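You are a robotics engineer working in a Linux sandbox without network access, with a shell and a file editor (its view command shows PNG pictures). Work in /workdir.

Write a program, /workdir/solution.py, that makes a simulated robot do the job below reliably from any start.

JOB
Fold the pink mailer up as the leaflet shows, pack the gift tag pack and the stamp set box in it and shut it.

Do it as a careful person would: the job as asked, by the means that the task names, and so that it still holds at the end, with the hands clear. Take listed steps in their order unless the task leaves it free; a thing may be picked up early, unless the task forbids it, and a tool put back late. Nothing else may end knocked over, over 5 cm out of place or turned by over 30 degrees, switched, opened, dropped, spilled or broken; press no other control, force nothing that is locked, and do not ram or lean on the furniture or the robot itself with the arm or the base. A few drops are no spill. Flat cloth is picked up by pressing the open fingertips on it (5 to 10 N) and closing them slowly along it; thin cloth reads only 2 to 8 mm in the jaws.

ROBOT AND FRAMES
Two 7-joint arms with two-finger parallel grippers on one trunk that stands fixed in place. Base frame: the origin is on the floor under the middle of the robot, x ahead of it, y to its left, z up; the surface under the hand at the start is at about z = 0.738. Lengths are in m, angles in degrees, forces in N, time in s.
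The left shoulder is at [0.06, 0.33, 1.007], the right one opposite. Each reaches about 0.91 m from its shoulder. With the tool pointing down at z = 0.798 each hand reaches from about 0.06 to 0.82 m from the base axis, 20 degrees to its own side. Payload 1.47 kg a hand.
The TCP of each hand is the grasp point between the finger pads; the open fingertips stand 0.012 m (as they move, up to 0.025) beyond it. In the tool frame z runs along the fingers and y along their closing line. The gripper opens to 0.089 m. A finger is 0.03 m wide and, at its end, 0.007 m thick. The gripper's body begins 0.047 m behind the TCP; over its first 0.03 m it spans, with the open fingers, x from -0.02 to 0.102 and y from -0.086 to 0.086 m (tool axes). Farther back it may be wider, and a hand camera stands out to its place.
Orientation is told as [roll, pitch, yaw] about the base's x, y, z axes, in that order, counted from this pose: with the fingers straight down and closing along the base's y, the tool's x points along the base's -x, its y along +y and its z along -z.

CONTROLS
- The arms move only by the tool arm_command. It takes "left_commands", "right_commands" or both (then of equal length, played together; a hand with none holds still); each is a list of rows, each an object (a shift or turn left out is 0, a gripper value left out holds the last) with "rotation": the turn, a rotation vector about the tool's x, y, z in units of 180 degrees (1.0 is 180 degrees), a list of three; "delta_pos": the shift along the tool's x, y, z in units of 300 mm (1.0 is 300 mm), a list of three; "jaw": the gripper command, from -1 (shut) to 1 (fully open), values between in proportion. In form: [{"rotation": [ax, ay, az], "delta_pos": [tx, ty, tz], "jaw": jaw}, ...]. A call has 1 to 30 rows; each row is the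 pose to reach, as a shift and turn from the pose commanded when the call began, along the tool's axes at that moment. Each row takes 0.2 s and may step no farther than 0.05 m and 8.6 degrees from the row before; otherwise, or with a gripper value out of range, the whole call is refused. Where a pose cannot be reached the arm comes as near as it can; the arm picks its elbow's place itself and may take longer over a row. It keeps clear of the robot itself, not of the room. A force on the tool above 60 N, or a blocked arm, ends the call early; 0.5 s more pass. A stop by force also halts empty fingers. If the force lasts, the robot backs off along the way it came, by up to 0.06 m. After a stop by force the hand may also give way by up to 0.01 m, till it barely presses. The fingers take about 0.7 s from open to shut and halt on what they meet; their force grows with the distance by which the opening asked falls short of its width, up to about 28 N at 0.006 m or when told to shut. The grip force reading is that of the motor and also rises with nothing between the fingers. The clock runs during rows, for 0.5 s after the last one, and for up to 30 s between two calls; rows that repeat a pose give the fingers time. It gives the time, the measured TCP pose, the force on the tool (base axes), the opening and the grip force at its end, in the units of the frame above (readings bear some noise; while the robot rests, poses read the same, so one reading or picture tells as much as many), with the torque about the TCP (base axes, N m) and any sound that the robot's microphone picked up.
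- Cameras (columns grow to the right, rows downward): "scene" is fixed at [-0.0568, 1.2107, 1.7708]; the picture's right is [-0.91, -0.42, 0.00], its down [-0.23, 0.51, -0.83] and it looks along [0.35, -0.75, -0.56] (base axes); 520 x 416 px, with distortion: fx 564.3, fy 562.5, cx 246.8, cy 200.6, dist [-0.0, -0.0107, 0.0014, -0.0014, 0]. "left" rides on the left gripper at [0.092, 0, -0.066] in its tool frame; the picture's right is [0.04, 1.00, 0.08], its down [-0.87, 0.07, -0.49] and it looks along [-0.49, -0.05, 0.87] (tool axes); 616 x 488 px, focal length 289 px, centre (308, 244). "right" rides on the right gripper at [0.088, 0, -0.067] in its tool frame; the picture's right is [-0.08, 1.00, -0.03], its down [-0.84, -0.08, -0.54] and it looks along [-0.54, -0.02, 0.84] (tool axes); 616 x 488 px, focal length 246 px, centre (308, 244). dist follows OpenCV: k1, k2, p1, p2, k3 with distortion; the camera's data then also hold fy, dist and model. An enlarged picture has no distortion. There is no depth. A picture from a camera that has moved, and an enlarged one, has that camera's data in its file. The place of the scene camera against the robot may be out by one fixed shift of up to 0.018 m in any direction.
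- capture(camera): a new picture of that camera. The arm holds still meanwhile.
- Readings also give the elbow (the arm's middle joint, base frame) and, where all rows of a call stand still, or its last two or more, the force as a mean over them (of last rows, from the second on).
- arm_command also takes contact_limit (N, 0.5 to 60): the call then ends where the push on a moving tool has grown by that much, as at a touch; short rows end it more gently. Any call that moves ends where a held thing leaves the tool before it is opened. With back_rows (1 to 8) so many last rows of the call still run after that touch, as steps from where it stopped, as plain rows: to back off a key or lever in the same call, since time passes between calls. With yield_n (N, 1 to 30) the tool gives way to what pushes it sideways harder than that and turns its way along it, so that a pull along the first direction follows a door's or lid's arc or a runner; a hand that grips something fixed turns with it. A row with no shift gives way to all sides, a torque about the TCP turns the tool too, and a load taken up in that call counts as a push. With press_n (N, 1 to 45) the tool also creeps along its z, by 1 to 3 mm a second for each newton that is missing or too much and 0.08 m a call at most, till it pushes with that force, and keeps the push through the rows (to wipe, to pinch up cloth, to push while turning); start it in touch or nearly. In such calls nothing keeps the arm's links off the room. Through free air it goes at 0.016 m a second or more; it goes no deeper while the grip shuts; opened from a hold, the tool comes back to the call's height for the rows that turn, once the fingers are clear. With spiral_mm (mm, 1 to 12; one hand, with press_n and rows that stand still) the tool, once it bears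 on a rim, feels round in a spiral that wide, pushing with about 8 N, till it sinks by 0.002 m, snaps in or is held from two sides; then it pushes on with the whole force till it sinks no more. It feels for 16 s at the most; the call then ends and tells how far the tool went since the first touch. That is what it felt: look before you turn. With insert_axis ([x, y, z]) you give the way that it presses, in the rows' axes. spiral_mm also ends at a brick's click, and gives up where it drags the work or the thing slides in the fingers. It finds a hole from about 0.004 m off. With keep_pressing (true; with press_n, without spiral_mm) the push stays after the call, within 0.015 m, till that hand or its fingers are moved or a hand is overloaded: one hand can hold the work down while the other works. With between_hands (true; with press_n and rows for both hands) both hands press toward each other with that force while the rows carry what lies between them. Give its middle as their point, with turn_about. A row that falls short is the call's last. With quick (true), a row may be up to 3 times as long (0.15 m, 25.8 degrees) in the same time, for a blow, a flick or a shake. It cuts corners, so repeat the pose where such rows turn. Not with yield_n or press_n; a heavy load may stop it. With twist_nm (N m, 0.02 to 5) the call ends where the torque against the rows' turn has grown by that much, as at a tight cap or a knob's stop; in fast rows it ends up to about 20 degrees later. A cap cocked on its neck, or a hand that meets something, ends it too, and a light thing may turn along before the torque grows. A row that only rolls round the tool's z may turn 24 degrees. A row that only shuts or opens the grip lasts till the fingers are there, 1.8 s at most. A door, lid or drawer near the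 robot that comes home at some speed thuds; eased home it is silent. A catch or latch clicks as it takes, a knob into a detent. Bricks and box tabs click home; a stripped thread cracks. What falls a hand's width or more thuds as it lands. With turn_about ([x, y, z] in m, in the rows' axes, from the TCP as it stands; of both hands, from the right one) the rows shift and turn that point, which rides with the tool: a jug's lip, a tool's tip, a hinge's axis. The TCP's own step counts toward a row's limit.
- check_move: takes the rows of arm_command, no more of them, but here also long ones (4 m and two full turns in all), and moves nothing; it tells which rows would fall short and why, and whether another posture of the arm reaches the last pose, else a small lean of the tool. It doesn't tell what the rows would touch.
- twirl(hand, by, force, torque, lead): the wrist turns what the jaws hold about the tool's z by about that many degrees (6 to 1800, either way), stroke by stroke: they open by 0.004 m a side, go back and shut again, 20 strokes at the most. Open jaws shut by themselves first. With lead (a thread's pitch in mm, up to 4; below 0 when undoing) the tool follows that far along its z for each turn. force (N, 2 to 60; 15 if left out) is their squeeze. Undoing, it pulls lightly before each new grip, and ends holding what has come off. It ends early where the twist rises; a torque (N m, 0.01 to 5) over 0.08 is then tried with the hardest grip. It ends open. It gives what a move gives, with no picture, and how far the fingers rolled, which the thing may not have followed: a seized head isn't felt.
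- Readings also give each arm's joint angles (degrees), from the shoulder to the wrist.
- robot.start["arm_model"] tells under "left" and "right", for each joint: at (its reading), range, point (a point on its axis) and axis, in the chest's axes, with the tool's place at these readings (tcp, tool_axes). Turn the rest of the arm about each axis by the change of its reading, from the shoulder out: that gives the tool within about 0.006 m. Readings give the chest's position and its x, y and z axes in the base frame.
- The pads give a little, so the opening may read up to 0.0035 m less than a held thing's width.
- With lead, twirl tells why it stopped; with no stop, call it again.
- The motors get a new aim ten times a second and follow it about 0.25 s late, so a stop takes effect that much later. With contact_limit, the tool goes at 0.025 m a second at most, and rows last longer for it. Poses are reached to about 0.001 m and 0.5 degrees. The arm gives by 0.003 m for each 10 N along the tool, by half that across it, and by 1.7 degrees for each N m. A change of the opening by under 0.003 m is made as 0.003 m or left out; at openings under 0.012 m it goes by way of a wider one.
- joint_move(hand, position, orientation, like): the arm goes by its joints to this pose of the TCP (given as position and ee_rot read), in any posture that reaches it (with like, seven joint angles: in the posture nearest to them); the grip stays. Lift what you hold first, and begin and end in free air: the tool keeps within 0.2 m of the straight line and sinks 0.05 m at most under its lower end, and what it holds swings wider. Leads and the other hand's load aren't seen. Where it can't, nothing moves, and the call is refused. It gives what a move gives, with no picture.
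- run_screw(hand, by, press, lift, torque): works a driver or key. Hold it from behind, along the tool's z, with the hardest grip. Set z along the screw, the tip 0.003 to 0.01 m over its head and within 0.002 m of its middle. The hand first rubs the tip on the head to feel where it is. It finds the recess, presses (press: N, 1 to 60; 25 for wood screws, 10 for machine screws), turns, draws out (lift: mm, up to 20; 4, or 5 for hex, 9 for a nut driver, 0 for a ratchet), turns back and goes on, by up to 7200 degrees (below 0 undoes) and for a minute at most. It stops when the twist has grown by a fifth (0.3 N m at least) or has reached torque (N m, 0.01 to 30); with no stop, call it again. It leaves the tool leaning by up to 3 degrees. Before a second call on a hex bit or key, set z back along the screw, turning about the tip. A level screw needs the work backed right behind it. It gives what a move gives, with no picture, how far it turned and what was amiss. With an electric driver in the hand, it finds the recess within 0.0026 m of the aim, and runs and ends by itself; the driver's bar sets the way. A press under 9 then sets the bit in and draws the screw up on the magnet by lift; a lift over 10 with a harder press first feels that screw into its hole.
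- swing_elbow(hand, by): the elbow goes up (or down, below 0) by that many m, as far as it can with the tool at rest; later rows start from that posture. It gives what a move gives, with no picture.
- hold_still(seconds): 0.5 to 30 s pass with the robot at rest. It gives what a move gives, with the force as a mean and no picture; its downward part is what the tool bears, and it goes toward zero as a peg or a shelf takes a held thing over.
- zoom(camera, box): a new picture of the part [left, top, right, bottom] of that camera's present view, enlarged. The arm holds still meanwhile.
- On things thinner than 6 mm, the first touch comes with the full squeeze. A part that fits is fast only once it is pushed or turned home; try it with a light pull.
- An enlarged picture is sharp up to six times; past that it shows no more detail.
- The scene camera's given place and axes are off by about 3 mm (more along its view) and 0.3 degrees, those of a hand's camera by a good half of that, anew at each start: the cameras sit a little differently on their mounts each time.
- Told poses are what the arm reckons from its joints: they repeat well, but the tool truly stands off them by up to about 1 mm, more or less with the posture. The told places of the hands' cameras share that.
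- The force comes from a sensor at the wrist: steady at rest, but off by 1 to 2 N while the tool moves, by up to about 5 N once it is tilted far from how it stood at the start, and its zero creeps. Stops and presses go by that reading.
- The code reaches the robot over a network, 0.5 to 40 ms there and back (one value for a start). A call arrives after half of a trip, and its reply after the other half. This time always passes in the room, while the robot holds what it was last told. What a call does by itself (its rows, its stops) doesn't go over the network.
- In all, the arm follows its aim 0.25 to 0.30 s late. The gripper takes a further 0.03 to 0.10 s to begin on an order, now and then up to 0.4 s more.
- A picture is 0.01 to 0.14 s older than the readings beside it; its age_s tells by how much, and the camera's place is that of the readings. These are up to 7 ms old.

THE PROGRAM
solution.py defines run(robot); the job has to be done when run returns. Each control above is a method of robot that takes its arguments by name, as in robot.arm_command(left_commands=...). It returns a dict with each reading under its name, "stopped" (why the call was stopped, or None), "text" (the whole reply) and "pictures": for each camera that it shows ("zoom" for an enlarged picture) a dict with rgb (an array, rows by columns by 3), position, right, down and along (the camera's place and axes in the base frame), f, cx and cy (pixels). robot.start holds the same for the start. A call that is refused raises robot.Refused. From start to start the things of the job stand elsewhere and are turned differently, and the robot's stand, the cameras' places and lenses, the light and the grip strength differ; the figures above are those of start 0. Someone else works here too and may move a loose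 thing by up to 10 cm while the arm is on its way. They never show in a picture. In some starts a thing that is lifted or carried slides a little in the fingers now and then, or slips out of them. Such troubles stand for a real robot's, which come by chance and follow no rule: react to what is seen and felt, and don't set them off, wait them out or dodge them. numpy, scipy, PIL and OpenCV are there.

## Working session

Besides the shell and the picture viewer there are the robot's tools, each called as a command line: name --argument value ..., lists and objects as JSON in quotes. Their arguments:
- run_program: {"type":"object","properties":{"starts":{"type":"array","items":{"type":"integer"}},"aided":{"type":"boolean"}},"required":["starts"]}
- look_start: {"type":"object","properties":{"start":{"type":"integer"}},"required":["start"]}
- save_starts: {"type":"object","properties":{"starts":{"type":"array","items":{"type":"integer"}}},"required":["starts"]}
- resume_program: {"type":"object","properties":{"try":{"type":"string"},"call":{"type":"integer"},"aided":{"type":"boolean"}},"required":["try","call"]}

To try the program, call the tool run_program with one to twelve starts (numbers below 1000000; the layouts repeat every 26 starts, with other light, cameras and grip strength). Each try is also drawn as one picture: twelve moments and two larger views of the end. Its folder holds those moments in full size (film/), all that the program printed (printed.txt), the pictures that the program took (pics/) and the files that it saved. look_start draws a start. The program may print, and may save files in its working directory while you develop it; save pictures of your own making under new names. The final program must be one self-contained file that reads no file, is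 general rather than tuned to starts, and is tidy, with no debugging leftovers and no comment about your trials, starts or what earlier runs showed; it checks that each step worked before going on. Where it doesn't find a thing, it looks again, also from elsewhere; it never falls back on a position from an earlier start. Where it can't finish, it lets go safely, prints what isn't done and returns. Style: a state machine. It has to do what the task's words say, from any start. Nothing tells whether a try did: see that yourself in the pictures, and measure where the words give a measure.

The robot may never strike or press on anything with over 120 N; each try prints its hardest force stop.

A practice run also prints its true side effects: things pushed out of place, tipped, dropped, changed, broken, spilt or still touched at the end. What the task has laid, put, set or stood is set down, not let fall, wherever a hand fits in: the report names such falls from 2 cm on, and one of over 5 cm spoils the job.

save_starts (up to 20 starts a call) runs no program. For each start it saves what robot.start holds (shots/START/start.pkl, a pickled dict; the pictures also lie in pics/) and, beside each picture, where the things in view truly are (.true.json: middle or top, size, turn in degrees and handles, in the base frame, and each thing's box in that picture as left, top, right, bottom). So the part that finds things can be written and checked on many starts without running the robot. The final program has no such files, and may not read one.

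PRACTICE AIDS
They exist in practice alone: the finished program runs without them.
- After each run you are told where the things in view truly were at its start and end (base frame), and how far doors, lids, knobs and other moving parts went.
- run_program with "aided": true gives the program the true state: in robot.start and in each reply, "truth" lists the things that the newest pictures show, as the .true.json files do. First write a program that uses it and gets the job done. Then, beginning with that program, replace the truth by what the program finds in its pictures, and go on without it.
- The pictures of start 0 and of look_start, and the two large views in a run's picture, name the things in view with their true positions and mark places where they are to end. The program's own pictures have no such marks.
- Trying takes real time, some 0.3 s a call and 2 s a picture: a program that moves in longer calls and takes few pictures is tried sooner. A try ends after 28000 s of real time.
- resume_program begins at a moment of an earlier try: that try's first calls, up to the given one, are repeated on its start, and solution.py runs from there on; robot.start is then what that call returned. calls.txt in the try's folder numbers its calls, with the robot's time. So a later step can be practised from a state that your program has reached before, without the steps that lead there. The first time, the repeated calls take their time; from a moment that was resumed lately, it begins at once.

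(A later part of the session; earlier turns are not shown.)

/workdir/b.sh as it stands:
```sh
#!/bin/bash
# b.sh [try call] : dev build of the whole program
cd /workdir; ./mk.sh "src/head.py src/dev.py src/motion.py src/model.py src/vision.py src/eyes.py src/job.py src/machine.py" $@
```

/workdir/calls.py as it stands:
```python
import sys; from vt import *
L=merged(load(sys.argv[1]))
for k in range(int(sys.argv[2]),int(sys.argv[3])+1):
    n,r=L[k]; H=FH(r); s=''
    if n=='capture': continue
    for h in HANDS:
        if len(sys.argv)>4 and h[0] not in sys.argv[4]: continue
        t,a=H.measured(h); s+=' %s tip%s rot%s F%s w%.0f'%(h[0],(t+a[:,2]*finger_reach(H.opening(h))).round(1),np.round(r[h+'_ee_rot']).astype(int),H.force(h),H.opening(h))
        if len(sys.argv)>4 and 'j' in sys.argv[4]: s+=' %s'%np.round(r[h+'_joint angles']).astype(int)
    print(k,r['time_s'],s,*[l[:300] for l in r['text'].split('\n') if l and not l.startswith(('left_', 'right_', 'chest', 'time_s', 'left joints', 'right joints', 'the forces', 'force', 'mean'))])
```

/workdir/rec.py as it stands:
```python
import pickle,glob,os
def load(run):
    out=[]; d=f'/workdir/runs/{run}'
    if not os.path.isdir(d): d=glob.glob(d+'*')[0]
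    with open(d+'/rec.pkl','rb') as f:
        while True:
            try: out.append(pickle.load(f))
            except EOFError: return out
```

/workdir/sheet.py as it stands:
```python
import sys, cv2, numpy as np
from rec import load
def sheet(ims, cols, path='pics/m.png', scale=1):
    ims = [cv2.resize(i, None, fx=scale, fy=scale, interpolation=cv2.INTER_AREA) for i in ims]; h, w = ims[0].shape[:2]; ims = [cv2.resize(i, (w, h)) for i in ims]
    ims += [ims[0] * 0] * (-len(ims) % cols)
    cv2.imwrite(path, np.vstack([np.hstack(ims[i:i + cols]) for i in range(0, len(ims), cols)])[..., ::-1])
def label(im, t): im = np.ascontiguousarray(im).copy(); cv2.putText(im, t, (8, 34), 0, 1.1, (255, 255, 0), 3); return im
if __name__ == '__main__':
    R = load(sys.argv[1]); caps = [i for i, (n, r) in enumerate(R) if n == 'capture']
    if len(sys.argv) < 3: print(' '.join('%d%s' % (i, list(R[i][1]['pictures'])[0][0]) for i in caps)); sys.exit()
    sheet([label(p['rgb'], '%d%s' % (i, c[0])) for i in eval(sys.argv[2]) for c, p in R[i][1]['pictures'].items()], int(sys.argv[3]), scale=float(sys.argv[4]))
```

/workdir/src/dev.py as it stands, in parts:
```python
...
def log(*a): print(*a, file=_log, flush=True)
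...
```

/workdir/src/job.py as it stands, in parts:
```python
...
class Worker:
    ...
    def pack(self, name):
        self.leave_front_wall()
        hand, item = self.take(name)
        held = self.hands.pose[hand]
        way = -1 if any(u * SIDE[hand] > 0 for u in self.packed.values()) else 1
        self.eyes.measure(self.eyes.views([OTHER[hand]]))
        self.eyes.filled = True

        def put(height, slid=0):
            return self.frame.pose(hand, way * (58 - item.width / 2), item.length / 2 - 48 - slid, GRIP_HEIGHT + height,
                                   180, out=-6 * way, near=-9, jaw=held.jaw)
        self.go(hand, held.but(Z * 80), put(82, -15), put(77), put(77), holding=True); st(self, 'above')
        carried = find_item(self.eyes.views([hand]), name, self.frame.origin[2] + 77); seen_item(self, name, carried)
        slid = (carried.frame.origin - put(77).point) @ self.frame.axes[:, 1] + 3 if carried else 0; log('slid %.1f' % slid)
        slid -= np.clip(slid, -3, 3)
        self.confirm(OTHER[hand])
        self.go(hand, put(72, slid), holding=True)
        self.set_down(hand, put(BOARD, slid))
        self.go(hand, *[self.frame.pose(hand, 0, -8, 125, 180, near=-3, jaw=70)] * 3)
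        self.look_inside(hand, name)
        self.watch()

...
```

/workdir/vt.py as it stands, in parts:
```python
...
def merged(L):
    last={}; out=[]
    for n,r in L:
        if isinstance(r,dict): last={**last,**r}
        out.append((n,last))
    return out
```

View /workdir/pics/m.png

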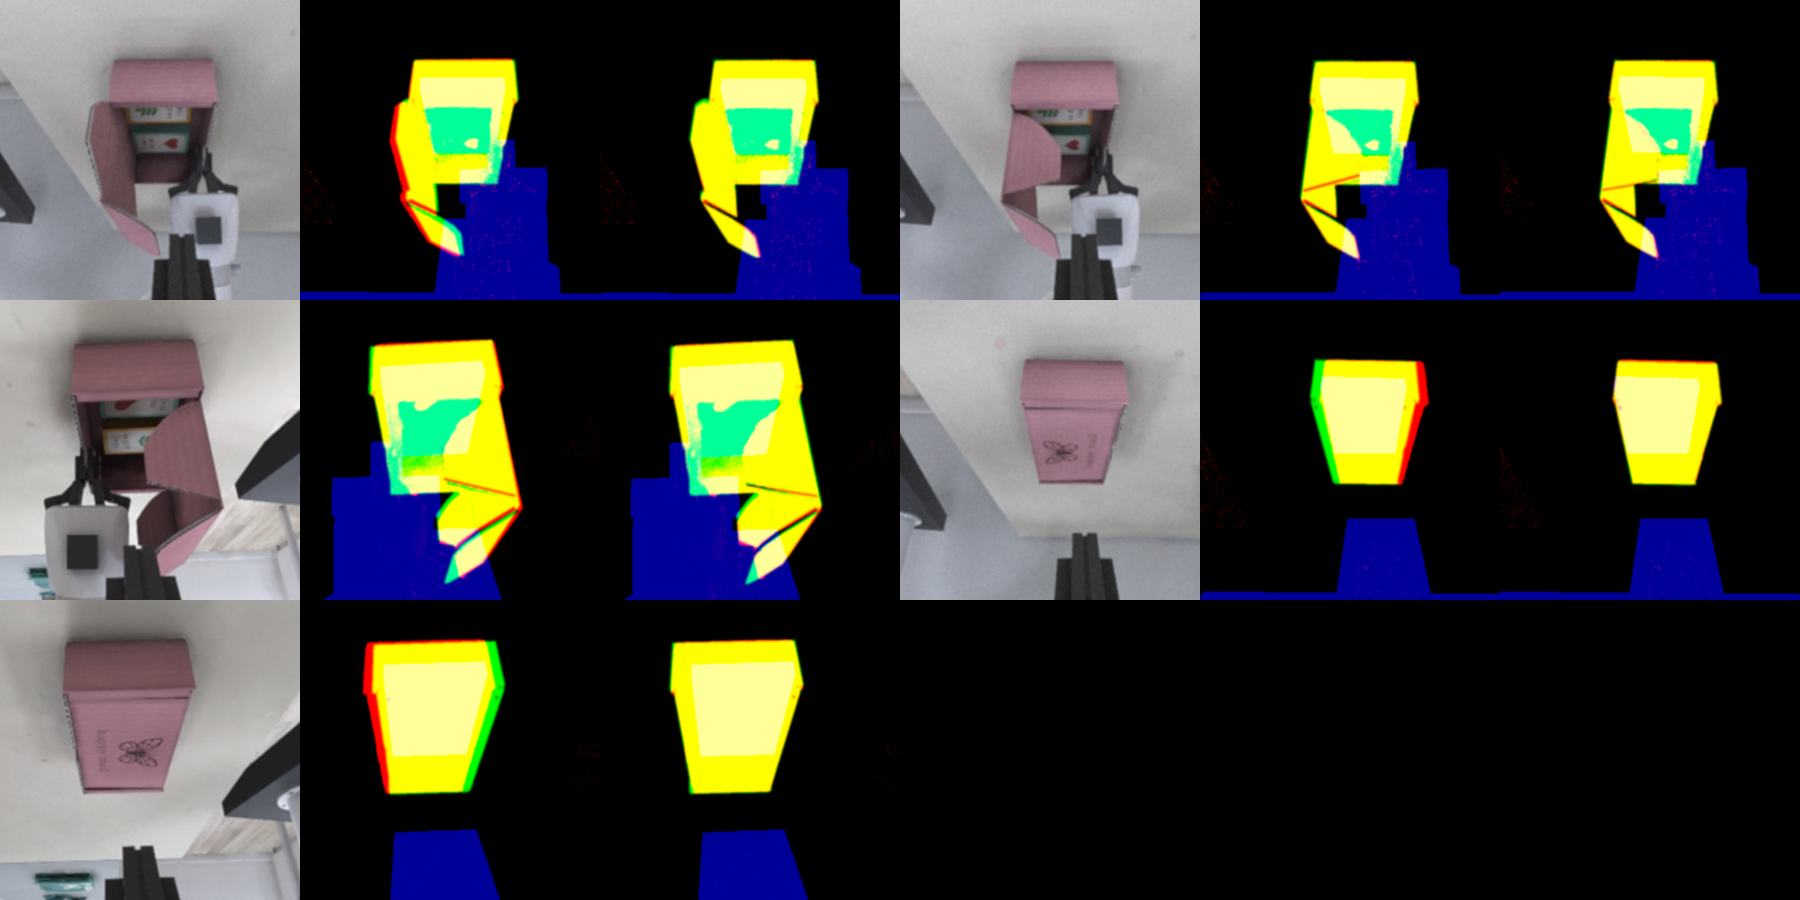

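```bash
cd /workdir && sed -i "s/@ self.frame.axes\[:, 1\] + 3 if carried/@ self.frame.axes[:, 1] + 4 if carried/" src/job.py && ./b.sh && cat > brief.sh <<'E'
#!/bin/bash
# brief.sh RUNPREFIX : only the notable lines of each log
cd /workdir; for d in runs/$1*; do echo "== $d"; (if grep -q RESUMED $d/log.txt; then sed -n '/RESUMED/,$p' $d/log.txt; else cat $d/log.txt; fi) | grep -E "^edge|TROUBLE|EXC|DONE|ERR|mis0|None|held 1[0-9][0-9]|pressed|entered|thud|down -?[0-9]|^slid|real time" | sed -e 's/-0\b/0/g' -e 's/e([-0-9 ]*)//g' -e 's/ t0//' -e '/TROUBLE/!s/ M([-0-9 ]*) -\?[0-9]*//' -e 's/^ *//' -e 's/ [0-9]*s / /' | cut -c1-230 | tr '\n' '|'; echo; done
E
chmod +x brief.sh
```

```text
(no output)
```

run_program --starts '[1,0,2,3]' --aided true

```text
start 1: the program ran to its end; ended at 434 s after 291 calls; force stops 0; side effects: mister tipped; mister was pushed out of place; picture: runs/043_start1/film.png
truly, at the start (base frame, m): pink mailer middle [0.556, -0.149, 0.74], turned -10.0 degrees; gift tag pack middle [0.514, 0.158, 0.748], turned -67.0 degrees; pink mailer inside top [0.557, -0.145, 0.742], turned -10.0 degrees; stamp set box middle [0.399, -0.398, 0.748], turned 104.0 degrees; pink mailer tuck flap middle [0.599, 0.094, 0.74], turned to -0.0 degrees (shut 90.0, open 0.0); pink mailer left lid wing middle [0.487, 0.034, 0.74], turned to 0.0 degrees (shut 90.0, open 0.0); pink mailer lid middle [0.585, 0.016, 0.74], turned to -0.0 degrees (shut 90.0, open 0.0); pink mailer left front ear middle [0.435, -0.212, 0.74], turned to -0.0 degrees (shut 90.0, open 0.0); pink mailer back wall middle [0.571, -0.065, 0.74], turned to -0.0 degrees (shut 90.0, open 0.0); pink mailer left back ear middle [0.464, -0.048, 0.74], turned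 to 0.0 degrees (shut 90.0, open 0.0); pink mailer right lid wing middle [0.683, 0.0, 0.74], turned to 0.0 degrees (shut 90.0, open 0.0); pink mailer front wall middle [0.542, -0.232, 0.74], turned to 0.0 degrees (shut 90.0, open 0.0); glue bottle middle [0.512, -0.55, 0.826], turned -128.0 degrees; pink mailer left outer wall middle [0.439, -0.128, 0.74], turned to -0.0 degrees (shut 90.0, open 0.0); pink mailer right back ear middle [0.678, -0.085, 0.74], turned to 0.0 degrees (shut 90.0, open 0.0); pink mailer left wall top middle [0.406, -0.122, 0.74], turned to 0.0 degrees (shut 90.0, open 0.0)
truly, at the end (base frame, m): pink mailer right wall top middle [0.517, -0.005, 0.802], turned to 85.4 degrees (shut 90.0, open 0.0); pink mailer left wall top middle [0.484, -0.172, 0.802], turned to 87.2 degrees (shut 90.0, open 0.0); pink mailer right lid wing middle [0.514, -0.014, 0.777], turned to 92.0 degrees (shut 90.0, open 0.0); pink mailer right outer wall middle [0.517, -0.002, 0.771], turned to 89.6 degrees (shut 90.0, open 0.0); pink mailer left lid wing middle [0.485, -0.164, 0.777], turned to 91.7 degrees (shut 90.0, open 0.0); pink mailer right inner wall middle [0.516, -0.009, 0.772], turned to 93.9 degrees (shut 90.0, open 0.0); pink mailer left outer wall middle [0.483, -0.176, 0.771], turned to 89.6 degrees (shut 90.0, open 0.0); pink mailer left inner wall middle [0.484, -0.169, 0.772], turned to 92.1 degrees (shut 90.0, open 0.0); pink mailer lid middle [0.5, -0.089, 0.799], turned to 91.3 degrees (shut 90.0, open 0.0); pink mailer front wall middle [0.554, -0.099, 0.771], turned to 89.2 degrees (shut 90.0, open 0.0); pink mailer back wall middle [0.448, -0.079, 0.771], turned to 91.2 degrees (shut 90.0, open 0.0); glue bottle middle [0.512, -0.55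, 0.826], turned -128.0 degrees; mailer leaflet middle [0.88, -0.243, 0.872], turned -112.0 degrees
truly, parts that move: pink mailer tuck flap turns from 90 (shut) to 0 (open) degrees: -0 at the start, -0 to 123.2 on the way, 88.2 at the end; pink mailer left lid wing turns from 90 (shut) to 0 (open) degrees: 0 at the start, 0 to 160.8 on the way, 91.7 at the end; pink mailer lid turns from 90 (shut) to 0 (open) degrees: -0 at the start, -2.1 to 91.3 on the way, 91.3 at the end; pink mailer left front ear turns from 90 (shut) to 0 (open) degrees: -0 at the start, -45.3 to 153.2 on the way, 89.5 at the end; pink mailer back wall turns from 90 (shut) to 0 (open) degrees: -0 at the start, -0 to 149.4 on the way, 91.2 at the end; pink mailer left back ear turns from 90 (shut) to 0 (open) degrees: 0 at the start, -32.2 to 147.8 on the way, 89.5 at the end; pink mailer right lid wing turns from 90 (shut) to 0 (open) degrees: 0 at the start, 0 to 160.8 on the way, 92 at the end; pink mailer front wall turns from 90 (shut) to 0 (open) degrees: 0 at the start, 0 to 151.2 on the way, 89.2 at the end
The mailer is folded, packed and shut.

start 0: the program ran to its end; ended at 280 s after 206 calls; force stops 0; side effects: none; picture: runs/043_start0/film.png
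truly, at the start (base frame, m): pink mailer middle [0.609, -0.11, 0.74], turned 74.0 degrees; gift tag pack middle [0.43, -0.35, 0.747], turned -62.0 degrees; pink mailer inside top [0.606, -0.109, 0.741], turned 74.0 degrees; stamp set box middle [0.556, 0.264, 0.747], turned -21.0 degrees; pink mailer right lid wing middle [0.475, 0.032, 0.74], turned to 0.0 degrees (shut 90.0, open 0.0); pink mailer left lid wing middle [0.421, -0.16, 0.74], turned to 0.0 degrees (shut 90.0, open 0.0); pink mailer left back ear middle [0.5, -0.192, 0.74], turned to 0.0 degrees (shut 90.0, open 0.0); pink mailer right back ear middle [0.559, 0.017, 0.74], turned to 0.0 degrees (shut 90.0, open 0.0); pink mailer left inner wall middle [0.559, -0.289, 0.74], turned to 0.0 degrees (shut 90.0, open 0.0); pink mailer left wall top middle [0.568, -0.257, 0.74], turned to 0.0 degrees (shut 90.0, open 0.0); pink mailer left outer wall middle [0.577, -0.224, 0.74], turned to -0.0 degrees (shut 90.0, open 0.0); pink mailer tuck flap middle [0.372, -0.043, 0.74], turned to -0.0 degrees (shut 90.0, open 0.0); pink mailer lid middle [0.448, -0.064, 0.74], turned to -0.0 degrees (shut 90.0, open 0.0); pink mailer back wall middle [0.528, -0.087, 0.74], turned to -0.0 degrees (shut 90.0, open 0.0); pink mailer right inner wall middle [0.66, 0.069, 0.74], turned to 0.0 degrees (shut 90.0, open 0.0); pink mailer right wall top middle [0.651, 0.037, 0.74], turned to 0.0 degrees (shut 90.0, open 0.0)
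truly, at the end (base frame, m): pink mailer middle [0.492, -0.083, 0.74], turned 80.0 degrees; gift tag pack middle [0.426, -0.371, 0.747], turned -62.0 degrees; pink mailer inside top [0.488, -0.083, 0.741], turned 80.0 degrees; stamp set box middle [0.556, 0.264, 0.747], turned -21.0 degrees; pink mailer left lid wing middle [0.401, -0.168, 0.852], turned to 0.3 degrees (shut 90.0, open 0.0); pink mailer right lid wing middle [0.435, 0.028, 0.852], turned to 0.0 degrees (shut 90.0, open 0.0); pink mailer tuck flap middle [0.404, -0.068, 0.929], turned to 1.2 degrees (shut 90.0, open 0.0); pink mailer left front ear middle [0.537, -0.2, 0.769], turned to -21.7 degrees (shut 90.0, open 0.0); pink mailer right front ear middle [0.538, -0.003, 0.77], turned to 85.6 degrees (shut 90.0, open 0.0); pink mailer right back ear middle [0.471, 0.01, 0.773], turned to 81.1 degrees (shut 90.0, open 0.0); pink mailer lid middle [0.418, -0.07, 0.851], turned to 0.6 degrees (shut 90.0, open 0.0); pink mailer left back ear middle [0.41, -0.179, 0.768], turned to -12.1 degrees (shut 90.0, open 0.0); pink mailer left wall top middle [0.466, -0.234, 0.74], turned to -0.3 degrees (shut 90.0, open 0.0); pink mailer right wall top middle [0.518, 0.067, 0.74], turned to 0.9 degrees (shut 90.0, open 0.0); pink mailer right inner wall middle [0.524, 0.1, 0.741], turned to 0.2 degrees (shut 90.0, open 0.0); pink mailer left inner wall middle [0.46, -0.267, 0.74], turned to 0.3 degrees (shut 90.0, open 0.0)
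truly, parts that move: pink mailer right lid wing turns from 90 (shut) to 0 (open) degrees: 0 at the start, 0 to 0 on the way, 0 at the end; pink mailer left lid wing turns from 90 (shut) to 0 (open) degrees: 0 at the start, 0 to 0.3 on the way, 0.3 at the end; pink mailer left back ear turns from 90 (shut) to 0 (open) degrees: 0 at the start, -27.8 to 0.4 on the way, -12.1 at the end; pink mailer right back ear turns from 90 (shut) to 0 (open) degrees: 0 at the start, -27.8 to 146.9 on the way, 81.1 at the end; pink mailer left inner wall turns from 90 (shut) to 0 (open) degrees: 0 at the start, 0 to 0.4 on the way, 0.3 at the end; pink mailer left wall top turns from 90 (shut) to 0 (open) degrees: 0 at the start, -0.4 to 0 on the way, -0.3 at the end; pink mailer left outer wall turns from 90 (shut) to 0 (open) degrees: -0 at the start, -0 to 0.4 on the way, 0.1 at the end; pink mailer tuck flap turns from 90 (shut) to 0 (open) degrees: -0 at the start, -0 to 3.2 on the way, 1.2 at the end
While folding the ears in: stopped in row 4 (right hand): the arm was blocked (forearm on something outside); the commanded pose is now the measured one
While folding the ears in: stopped in row 5 (right hand): the arm was blocked (forearm on something outside); the commanded pose is now the measured one
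While folding the ears in: stopped in row 5 (right hand): the arm was blocked (forearm on something outside); the commanded pose is now the measured one

start 2: the program ran to its end; ended at 383 s after 274 calls; force stops 0; side effects: none; picture: runs/043_start2/film.png
truly, at the start (base frame, m): pink mailer middle [0.619, -0.13, 0.746], turned 112.0 degrees; gift tag pack middle [0.545, 0.209, 0.752], turned 163.0 degrees; pink mailer inside top [0.616, -0.131, 0.747], turned 112.0 degrees; stamp set box middle [0.476, -0.396, 0.753], turned -103.0 degrees; pink mailer left lid wing middle [0.502, -0.285, 0.746], turned to 0.0 degrees (shut 90.0, open 0.0); pink mailer tuck flap middle [0.391, -0.223, 0.746], turned to -0.0 degrees (shut 90.0, open 0.0); pink mailer lid middle [0.464, -0.193, 0.746], turned to -0.0 degrees (shut 90.0, open 0.0); pink mailer right inner wall middle [0.549, 0.043, 0.746], turned to 0.0 degrees (shut 90.0, open 0.0); pink mailer left back ear middle [0.584, -0.262, 0.746], turned to 0.0 degrees (shut 90.0, open 0.0); pink mailer right wall top middle [0.561, 0.012, 0.746], turned to 0.0 degrees (shut 90.0, open 0.0); pink mailer back wall middle [0.541, -0.162, 0.746], turned to -0.0 degrees (shut 90.0, open 0.0); pink mailer right back ear middle [0.501, -0.061, 0.746], turned to 0.0 degrees (shut 90.0, open 0.0); pink mailer right outer wall middle [0.574, -0.019, 0.746], turned to -0.0 degrees (shut 90.0, open 0.0); pink mailer right lid wing middle [0.426, -0.101, 0.746], turned to 0.0 degrees (shut 90.0, open 0.0); pink mailer left outer wall middle [0.664, -0.24, 0.746], turned to -0.0 degrees (shut 90.0, open 0.0); pink mailer right front ear middle [0.655, 0.003, 0.746], turned to -0.0 degrees (shut 90.0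, open 0.0)
truly, at the end (base frame, m): pink mailer middle [0.484, -0.126, 0.746], turned 80.0 degrees; gift tag pack middle [0.545, 0.209, 0.752], turned 163.0 degrees; pink mailer inside top [0.48, -0.126, 0.747], turned 80.0 degrees; stamp set box middle [0.535, -0.455, 0.753], turned -105.0 degrees; pink mailer left lid wing middle [0.413, -0.215, 0.86], turned to 1.3 degrees (shut 90.0, open 0.0); pink mailer right lid wing middle [0.447, -0.019, 0.86], turned to 0.7 degrees (shut 90.0, open 0.0); pink mailer tuck flap middle [0.431, -0.117, 0.938], turned to 1.1 degrees (shut 90.0, open 0.0); pink mailer right wall top middle [0.498, -0.043, 0.807], turned to 80.9 degrees (shut 90.0, open 0.0); pink mailer left wall top middle [0.469, -0.21, 0.807], turned to 87.5 degrees (shut 90.0, open 0.0); pink mailer lid middle [0.43, -0.117, 0.859], turned to 0.7 degrees (shut 90.0, open 0.0); pink mailer right outer wall middle [0.499, -0.039, 0.777], turned to 89.6 degrees (shut 90.0, open 0.0); pink mailer left outer wall middle [0.468, -0.214, 0.777], turned to 89.5 degrees (shut 90.0, open 0.0); pink mailer right inner wall middle [0.498, -0.046, 0.778], turned to 98.3 degrees (shut 90.0, open 0.0); pink mailer right front ear middle [0.529, -0.048, 0.775], turned to 89.5 degrees (shut 90.0, open 0.0); pink mailer left inner wall middle [0.47, -0.207, 0.777], turned to 91.8 degrees (shut 90.0, open 0.0); pink mailer left front ear middle [0.499, -0.216, 0.775], turned to 89.5 degrees (shut 90.0, open 0.0)
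truly, parts that move: pink mailer left lid wing turns from 90 (shut) to 0 (open) degrees: 0 at the start, 0 to 1.3 on the way, 1.3 at the end; pink mailer tuck flap turns from 90 (shut) to 0 (open) degrees: -0 at the start, -0 to 3.3 on the way, 1.1 at the end; pink mailer lid turns from 90 (shut) to 0 (open) degrees: -0 at the start, -0 to 11 on the way, 0.7 at the end; pink mailer right inner wall turns from 90 (shut) to 0 (open) degrees: 0 at the start, 0 to 101.6 on the way, 98.3 at the end; pink mailer left back ear turns from 90 (shut) to 0 (open) degrees: 0 at the start, -36.4 to 146.3 on the way, 89.5 at the end; pink mailer right wall top turns from 90 (shut) to 0 (open) degrees: 0 at the start, 0 to 99.3 on the way, 80.9 at the end; pink mailer back wall turns from 90 (shut) to 0 (open) degrees: -0 at the start, -0 to 150.2 on the way, 89.4 at the end; pink mailer right back ear turns from 90 (shut) to 0 (open) degrees: 0 at the start, -36.4 to 148.1 on the way, 89.5 at the end
While folding the ears in: stopped in row 5 (right hand): the arm was blocked (forearm on something outside); the commanded pose is now the measured one
While folding the ears in: stopped in row 8 (right hand): the arm was blocked (forearm on something outside); the commanded pose is now the measured one
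While packing the items: the mailer does not look as it should

start 3: the program ran to its end; ended at 197 s after 142 calls; force stops 0; side effects: none; picture: runs/043_start3/film.png
truly, at the start (base frame, m): pink mailer middle [0.525, 0.125, 0.746], turned -121.0 degrees; gift tag pack middle [0.447, 0.398, 0.753], turned -24.0 degrees; pink mailer inside top [0.529, 0.123, 0.747], turned -121.0 degrees; stamp set box middle [0.597, -0.212, 0.753], turned -97.0 degrees; pink mailer right inner wall middle [0.429, -0.034, 0.746], turned to 0.0 degrees (shut 90.0, open 0.0); pink mailer right back ear middle [0.54, -0.011, 0.746], turned to 0.0 degrees (shut 90.0, open 0.0); pink mailer right wall top middle [0.446, -0.005, 0.746], turned to 0.0 degrees (shut 90.0, open 0.0); pink mailer left front ear middle [0.51, 0.261, 0.746], turned to -0.0 degrees (shut 90.0, open 0.0); pink mailer right outer wall middle [0.464, 0.024, 0.746], turned to -0.0 degrees (shut 90.0, open 0.0); pink mailer right lid wing middle [0.617, -0.046, 0.746], turned to 0.0 degrees (shut 90.0, open 0.0); glue bottle middle [0.441, 0.562, 0.832], turned -147.0 degrees; pink mailer left wall top middle [0.604, 0.256, 0.746], turned to 0.0 degrees (shut 90.0, open 0.0); pink mailer left inner wall middle [0.621, 0.285, 0.746], turned to 0.0 degrees (shut 90.0, open 0.0); pink mailer left outer wall middle [0.587, 0.227, 0.746], turned to -0.0 degrees (shut 90.0, open 0.0); pink mailer front wall middle [0.453, 0.169, 0.746], turned to 0.0 degrees (shut 90.0, open 0.0); pink mailer right front ear middle [0.398, 0.075, 0.746], turned to -0.0 degrees (shut 90.0, open 0.0)
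truly, at the end (base frame, m): pink mailer middle [0.486, 0.074, 0.746], turned 105.0 degrees; gift tag pack middle [0.447, 0.398, 0.753], turned -24.0 degrees; pink mailer inside top [0.482, 0.073, 0.747], turned 105.0 degrees; stamp set box middle [0.597, -0.212, 0.753], turned -97.0 degrees; pink mailer tuck flap middle [0.416, 0.055, 0.893], turned to -1.0 degrees (shut 90.0, open 0.0); pink mailer right lid wing middle [0.366, 0.145, 0.818], turned to -5.8 degrees (shut 90.0, open 0.0); pink mailer left lid wing middle [0.416, -0.047, 0.819], turned to -9.5 degrees (shut 90.0, open 0.0); pink mailer right front ear middle [0.517, 0.194, 0.775], turned to -13.0 degrees (shut 90.0, open 0.0); pink mailer left front ear middle [0.573, -0.015, 0.775], turned to -13.0 degrees (shut 90.0, open 0.0); pink mailer right wall top middle [0.446, 0.222, 0.746], turned to -0.3 degrees (shut 90.0, open 0.0); pink mailer left wall top middle [0.525, -0.074, 0.746], turned to 0.0 degrees (shut 90.0, open 0.0); pink mailer left inner wall middle [0.534, -0.106, 0.746], turned to 0.0 degrees (shut 90.0, open 0.0); pink mailer right outer wall middle [0.455, 0.189, 0.746], turned to 0.4 degrees (shut 90.0, open 0.0); pink mailer right inner wall middle [0.438, 0.254, 0.746], turned to 0.3 degrees (shut 90.0, open 0.0); pink mailer left outer wall middle [0.516, -0.041, 0.746], turned to 0.0 degrees (shut 90.0, open 0.0); pink mailer right back ear middle [0.379, 0.158, 0.756], turned to 0.4 degrees (shut 90.0, open 0.0)
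truly, parts that move: pink mailer right inner wall turns from 90 (shut) to 0 (open) degrees: 0 at the start, 0 to 0.4 on the way, 0.3 at the end; pink mailer right back ear turns from 90 (shut) to 0 (open) degrees: 0 at the start, 0 to 0.4 on the way, 0.4 at the end; pink mailer right wall top turns from 90 (shut) to 0 (open) degrees: 0 at the start, -0.4 to 0.1 on the way, -0.3 at the end; pink mailer left front ear turns from 90 (shut) to 0 (open) degrees: -0 at the start, -27.9 to -0 on the way, -13 at the end; pink mailer right outer wall turns from 90 (shut) to 0 (open) degrees: -0 at the start, -0.6 to 0.5 on the way, 0.4 at the end; pink mailer right lid wing turns from 90 (shut) to 0 (open) degrees: 0 at the start, -17.8 to 0.4 on the way, -5.8 at the end; pink mailer left wall top turns from 90 (shut) to 0 (open) degrees: 0 at the start, 0 to 0 on the way, 0 at the end; pink mailer left inner wall turns from 90 (shut) to 0 (open) degrees: 0 at the start, 0 to 0 on the way, 0 at the end
While folding the back wall: the right hand fell short of its place
While folding the ears in: the mailer has been moved
While folding the ears in: the mailer has been moved
```

```bash
cd /workdir && ./brief.sh 043
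```

```text
== runs/043_start0
edge [329.8 -54.5 737.2] -10.0|#14 down -3 R:w53.2|#77 held 154 L:F(-1 -5 8) R:F(2 3 23) fw=151 lfe=-44 rfe=-44|#108 held 152 L:F(-2 -3 12) R:F(3 -2 23) bw=148 lbe=-28 rbe=-28|#143 TROUBLE fold_ears>travel>move: stopped in row 4 (right hand): the arm was blocked (forearm on something outside); the commanded pose is now the measured one M(491 -83 740) -10 bw=79 fw=88 lbe=81 lfe=86 llw=0 low=0 lwt=1 lid=1|#166 TROUBLE fold_ears>travel>move: stopped in row 5 (right hand): the arm was blocked (forearm on something outside); the commanded pose is now the measured one L:F(0 0 0) M(491 -83 740) -10 bw=79 fw=88 lbe=81 lfe=86 low=0 lwt=1 |#189 TROUBLE fold_ears>travel>move: stopped in row 5 (right hand): the arm was blocked (forearm on something outside); the commanded pose is now the measured one M(492 -83 740) -10 bw=79 fw=88 lbe=81 lfe=86 low=0 lwt=1 rbe=-12 rfe|EXC RuntimeError('guard EARS') ['run:1347', 'run:1305', 'guard:98']|real time 374|
== runs/043_start1
edge [322.6 -49.9 738.6] -12.5|#14 down -2 L:w49.3|#64 held 154 L:F(-2 -3 8) R:F(3 2 24) fw=151 lfe=-45 rfe=-45|#97 held 151 L:F(-2 -2 12) R:F(5 -2 23) bw=149 lbe=-32 rbe=-32|#155 pressed 64 R:F(2 -5 19) bw=88 riw=92 rwt=87|#182 pressed 65 L:F(-2 -5 15) R:F(1 1 0) liw=94 lwt=85|slid -5.0|#204 down 1 L:w49.0|slid -1.7|#222 down 3 R:w42.2|#280 entered L:F(1 -2 -1) R:F(0 3 7) R:w43.5 lid=68 tf=123|#285 pressed 60 R:F(0 -1 7) lid=91 tf=88|DONE|real time 740|
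== runs/043_start2
edge [328.6 -97.3 743.9] -10.5|#14 down -1 R:w49.0|#22 see ERR(-3 0 -2) 0|#77 held 151 L:F(-2 -6 10) R:F(4 1 23) fw=147 lfe=-29 rfe=-29|#108 held 151 L:F(-2 -4 11) R:F(6 -3 21) bw=150 lbe=-36 rbe=-36|#143 TROUBLE fold_ears>travel>move: stopped in row 5 (right hand): the arm was blocked (forearm on something outside); the commanded pose is now the measured one M(485 -127 746) -11 bw=80 fw=88 lbe=82 lfe=85 low=0 lwt=1 rbe=-17 rf|#167 TROUBLE fold_ears>go>move: stopped in row 8 (right hand): the arm was blocked (forearm on something outside); the commanded pose is now the measured one M(485 -126 746) -11 bw=80 fw=88 lbe=82 lfe=85 low=0 lwt=1 lid=0 rbe=-17 |#215 pressed 65 R:F(2 -6 18) bw=88 riw=92 rwt=88 hardest press of base, trunk or arm so far: 92 N stops so far: 3|#226 see ERR(-3 0 0) 0|#241 pressed 65 L:F(-4 -7 17) R:F(0 2 2) hardest press of base, trunk or arm so far: 92 N stops so far: 3|slid -1.3|#264 TROUBLE pack>confirm>measure: the mailer does not look as it should L:w50.0 M(485 -128 746) -11 bw=89 fw=89 lbe=90 lfe=90 liw=98 llw=1 low=90 lwt=81 lid=1 riw=92 rwt=88 tf=1 hardest press of base, trunk or arm so far: 92 N st|#266 down -1 L:w50.0 hardest press of base, trunk or arm so far: 92 N stops so far: 3|EXC RuntimeError('guard PACK') ['run:1347', 'run:1305', 'guard:98']|real time 579|
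== runs/043_start3
edge [300.8  30.6 748.7] 15.0|#44 held 151 L:F(-3 5 22) R:F(1 -6 9) fw=147 lfe=-28 rfe=-28|#85 see bw=67/30? lbe=-52/0 rbe=-50/0 mis0.09|#88 see mis0.11|#92 TROUBLE fold_back_wall>go>move: the right hand fell short of its place L:F(-5 -2 23) R:F(6 6 27) M(541 86 746) 16 bw=22 fw=87 lbe=0 lfe=-13 liw=0 llw=-5 low=0 lwt=0 lid=142 rbe=0 rlw=-8 tf=1|#110 see mis0.08|#113 see ERR(-4 0 0) 0 mis0.09|#116 see ERR(9 -15 0) 6 mis0.11|#116 TROUBLE fold_ears>hold>confirm: the mailer has been moved M(483 76 746) 15 bw=21 fw=88 lbe=0 lfe=-13 liw=0 llw=-6 low=0 lwt=0 lid=87 rfe=-13 row=0 tf=-1|#126 see mis0.14|#129 see ERR(-6 1 0) 0 mis0.09|#132 see ERR(9 -16 0) 6 mis0.11|#132 TROUBLE fold_ears>hold>confirm: the mailer has been moved M(486 74 746) 15 bw=21 fw=88 lbe=0 lfe=-13 liw=0 llw=-6 low=0 lwt=0 lid=87 rfe=-13 row=0 tf=-1|#142 see mis0.14|EXC RuntimeError('guard EARS') ['run:1347', 'run:1305', 'guard:98']|real time 242|
```

```bash
cd /workdir
ls runs/043_start0/film runs/043_start1/film; python3 calls.py 043_start0 141 143 rj; python3 calls.py 043_start2 141 143 rj; python3 calls.py 043_start2 166 167 rj; python3 - <<'E'
import sys; sys.path.insert(0,'/workdir')
from vt import *
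for run in ('043_start0','043_start2','043_start1','042_start6','038_start10'):
    L=merged(load(run)); E=np.array([r['right_elbow'] for n,r in L]); k=E[:,1].argmin(); F=np.array([r['left_elbow'] for n,r in L]); j=F[:,1].argmax(); print(run,'right elbow',k,E[k]*1000,'left',j,F[j]*1000)
    for k,(n,r) in enumerate(L):
        if n!='capture' and 'blocked' in (r.get('stopped') or ''): print('  ',k,r['right_elbow'])
L=load('043_start1'); last=None
for k,(n,r) in enumerate(L):
    for t in r.get('truth',[]):
        if t['name']=='mister':
            c=(t['centre'],t['tilt'])
            if c!=last: print(k,c,t['size'], 'prev seen',lastk if last else None)
            last=c; lastk=k
E
```

```text
runs/043_start0/film:
00_0s.png
01_18s.png
02_37s.png
03_56s.png
04_74s.png
05_92s.png
06_118s.png
07_140s.png
08_171s.png
09_204s.png
10_240s.png
11_280s.png

runs/043_start1/film:
00_0s.png
01_22s.png
02_43s.png
03_70s.png
04_99s.png
05_121s.png
06_161s.png
07_191s.png
08_240s.png
09_303s.png
10_355s.png
11_434s.png
141 209.9  r tip[ 481.9 -233.2  938.9] rot[  0 -20  80] F[0.4 1.  0.5] w0 [ 74 -27 -65 132  -7  53 114]
143 211.8  r tip[ 474.9 -237.   874.4] rot[-20 -22 125] F[0.6 0.7 0.4] w0 [ 83 -42 -82 142 -20  41  75] the right forearm leant on something, up to 46 N hardest press of base, trunk or arm so far: 43 N stops so far: 1 stopped in row 4 (right hand): the arm was blocked (forearm on something outside); the commanded pose is now the measured one
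141 209.0  r tip[ 471.9 -275.9  944.8] rot[  0 -20  80] F[0.3 0.1 0.1] w0 [ 61 -26 -58 133  -3  56 107]
143 211.5  r tip[ 456.8 -282.9  830. ] rot[-36 -11 154] F[ 0.3  0.1 -0.1] w0 [ 77 -48 -92 146 -18  37  30] the right forearm leant on something, up to 51 N hardest press of base, trunk or arm so far: 48 N stops so far: 1 stopped in row 5 (right hand): the arm was blocked (forearm on something outside); the commanded pose is now the measured one
166 237.0  r tip[ 455.4 -281.8  804.9] rot[-42   0 169] F[ 0.4 -0.2  0. ] w0 [ 80 -48 -99 147 -11  32   2] hardest press of base, trunk or arm so far: 71 N stops so far: 2
167 239.8  r tip[ 347.1 -248.1  770.4] rot[-45   0 169] F[0.3 0.  0.8] w0 [ 64 -48 -99 168 -15  22  -5] the right forearm leant on something, up to 93 N hardest press of base, trunk or arm so far: 92 N stops so far: 3 stopped in row 8 (right hand): the arm was blocked (forearm on something outside); the commanded pose is now the measured one
043_start0 right elbow 143 [  87.  -525.1 1230. ] left 1 [  23.1  344.9 1302. ]
   143 [0.087, -0.5251, 1.23]
   152 [0.0799, -0.5151, 1.2398]
   154 [0.0579, -0.519, 1.2371]
   155 [0.05, -0.5102, 1.244]
   166 [0.092, -0.516, 1.237]
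   176 [0.0649, -0.5089, 1.245]
   178 [0.0312, -0.5122, 1.2409]
   189 [0.1111, -0.5138, 1.2361]
   201 [0.0369, -0.5071, 1.2449]
043_start2 right elbow 166 [  74.  -559.9 1196. ] left 252 [  35.1  369.  1301.1]
   143 [0.0629, -0.554, 1.2031]
   155 [0.002, -0.5391, 1.211]
   167 [0.008, -0.555, 1.1952]
043_start1 right elbow 235 [  74.9 -625.   970. ] left 115 [ 288.1  407.8 1181.2]
042_start6 right elbow 1 [  20.1 -331.1 1302. ] left 213 [ 42.9 627.1 993.9]
038_start10 right elbow 255 [ 297.  -446.8 1144.1] left 0 [   6.9  496.9 1247.9]
```

View /workdir/runs/043_start0/film.png

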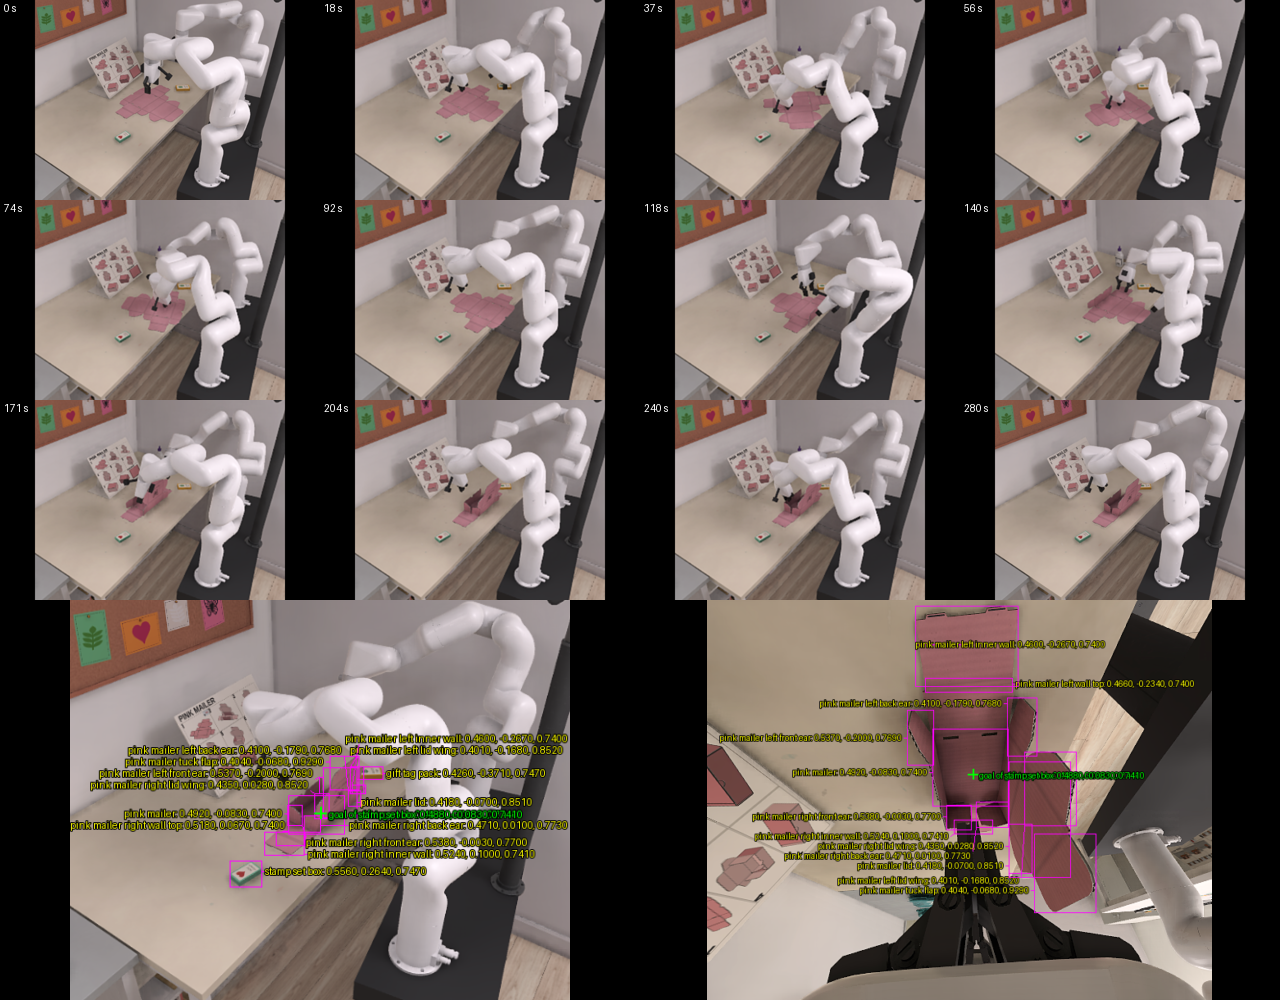

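```bash
cd /workdir && python3 - <<'E'
import cv2,glob,json,numpy as np
from sheet import sheet,label
sheet([label(cv2.imread(f'shots/{i}/pics/'+[f for f in __import__('os').listdir(f'shots/{i}/pics') if f.endswith('scene.png')][0])[...,::-1],str(i)) for i in range(13)]+[cv2.imread('runs/043_start1/film/'+f)[...,::-1] for f in ('09_303s.png','10_355s.png')],5,scale=.75)
for i in range(13):
    A={t['name']:t for j in (i,i+26,i+52) for f in glob.glob(f'shots/{j}/pics/*.true.json') for t in json.load(open(f))['things']}
    print(i,*['%s(%.0f %.0f h%.0f)'%(n[:12],t['centre'][0]*1000,t['centre'][1]*1000,t.get('size',[0,0,0])[2]*1000) for n,t in A.items() if not n.startswith(('pink','gift','stamp','mailer')) and 'centre' in t])
E
```

```text
0
1 glue bottle(512 -550 h175) water mister(359 -607 h225)
2
3 glue bottle(441 562 h175)
4 water mister(360 -643 h225)
5 plastic cup(331 -561 h100) pen pot(530 333 h104) glue bottle(461 -648 h175)
6
7
8
9
10 glue bottle(584 -387 h175)
11 plastic cup(333 -584 h100) pen pot(493 -706 h104)
12 glue bottle(595 501 h175) water mister(748 517 h225) plastic cup(473 -523 h100)
```

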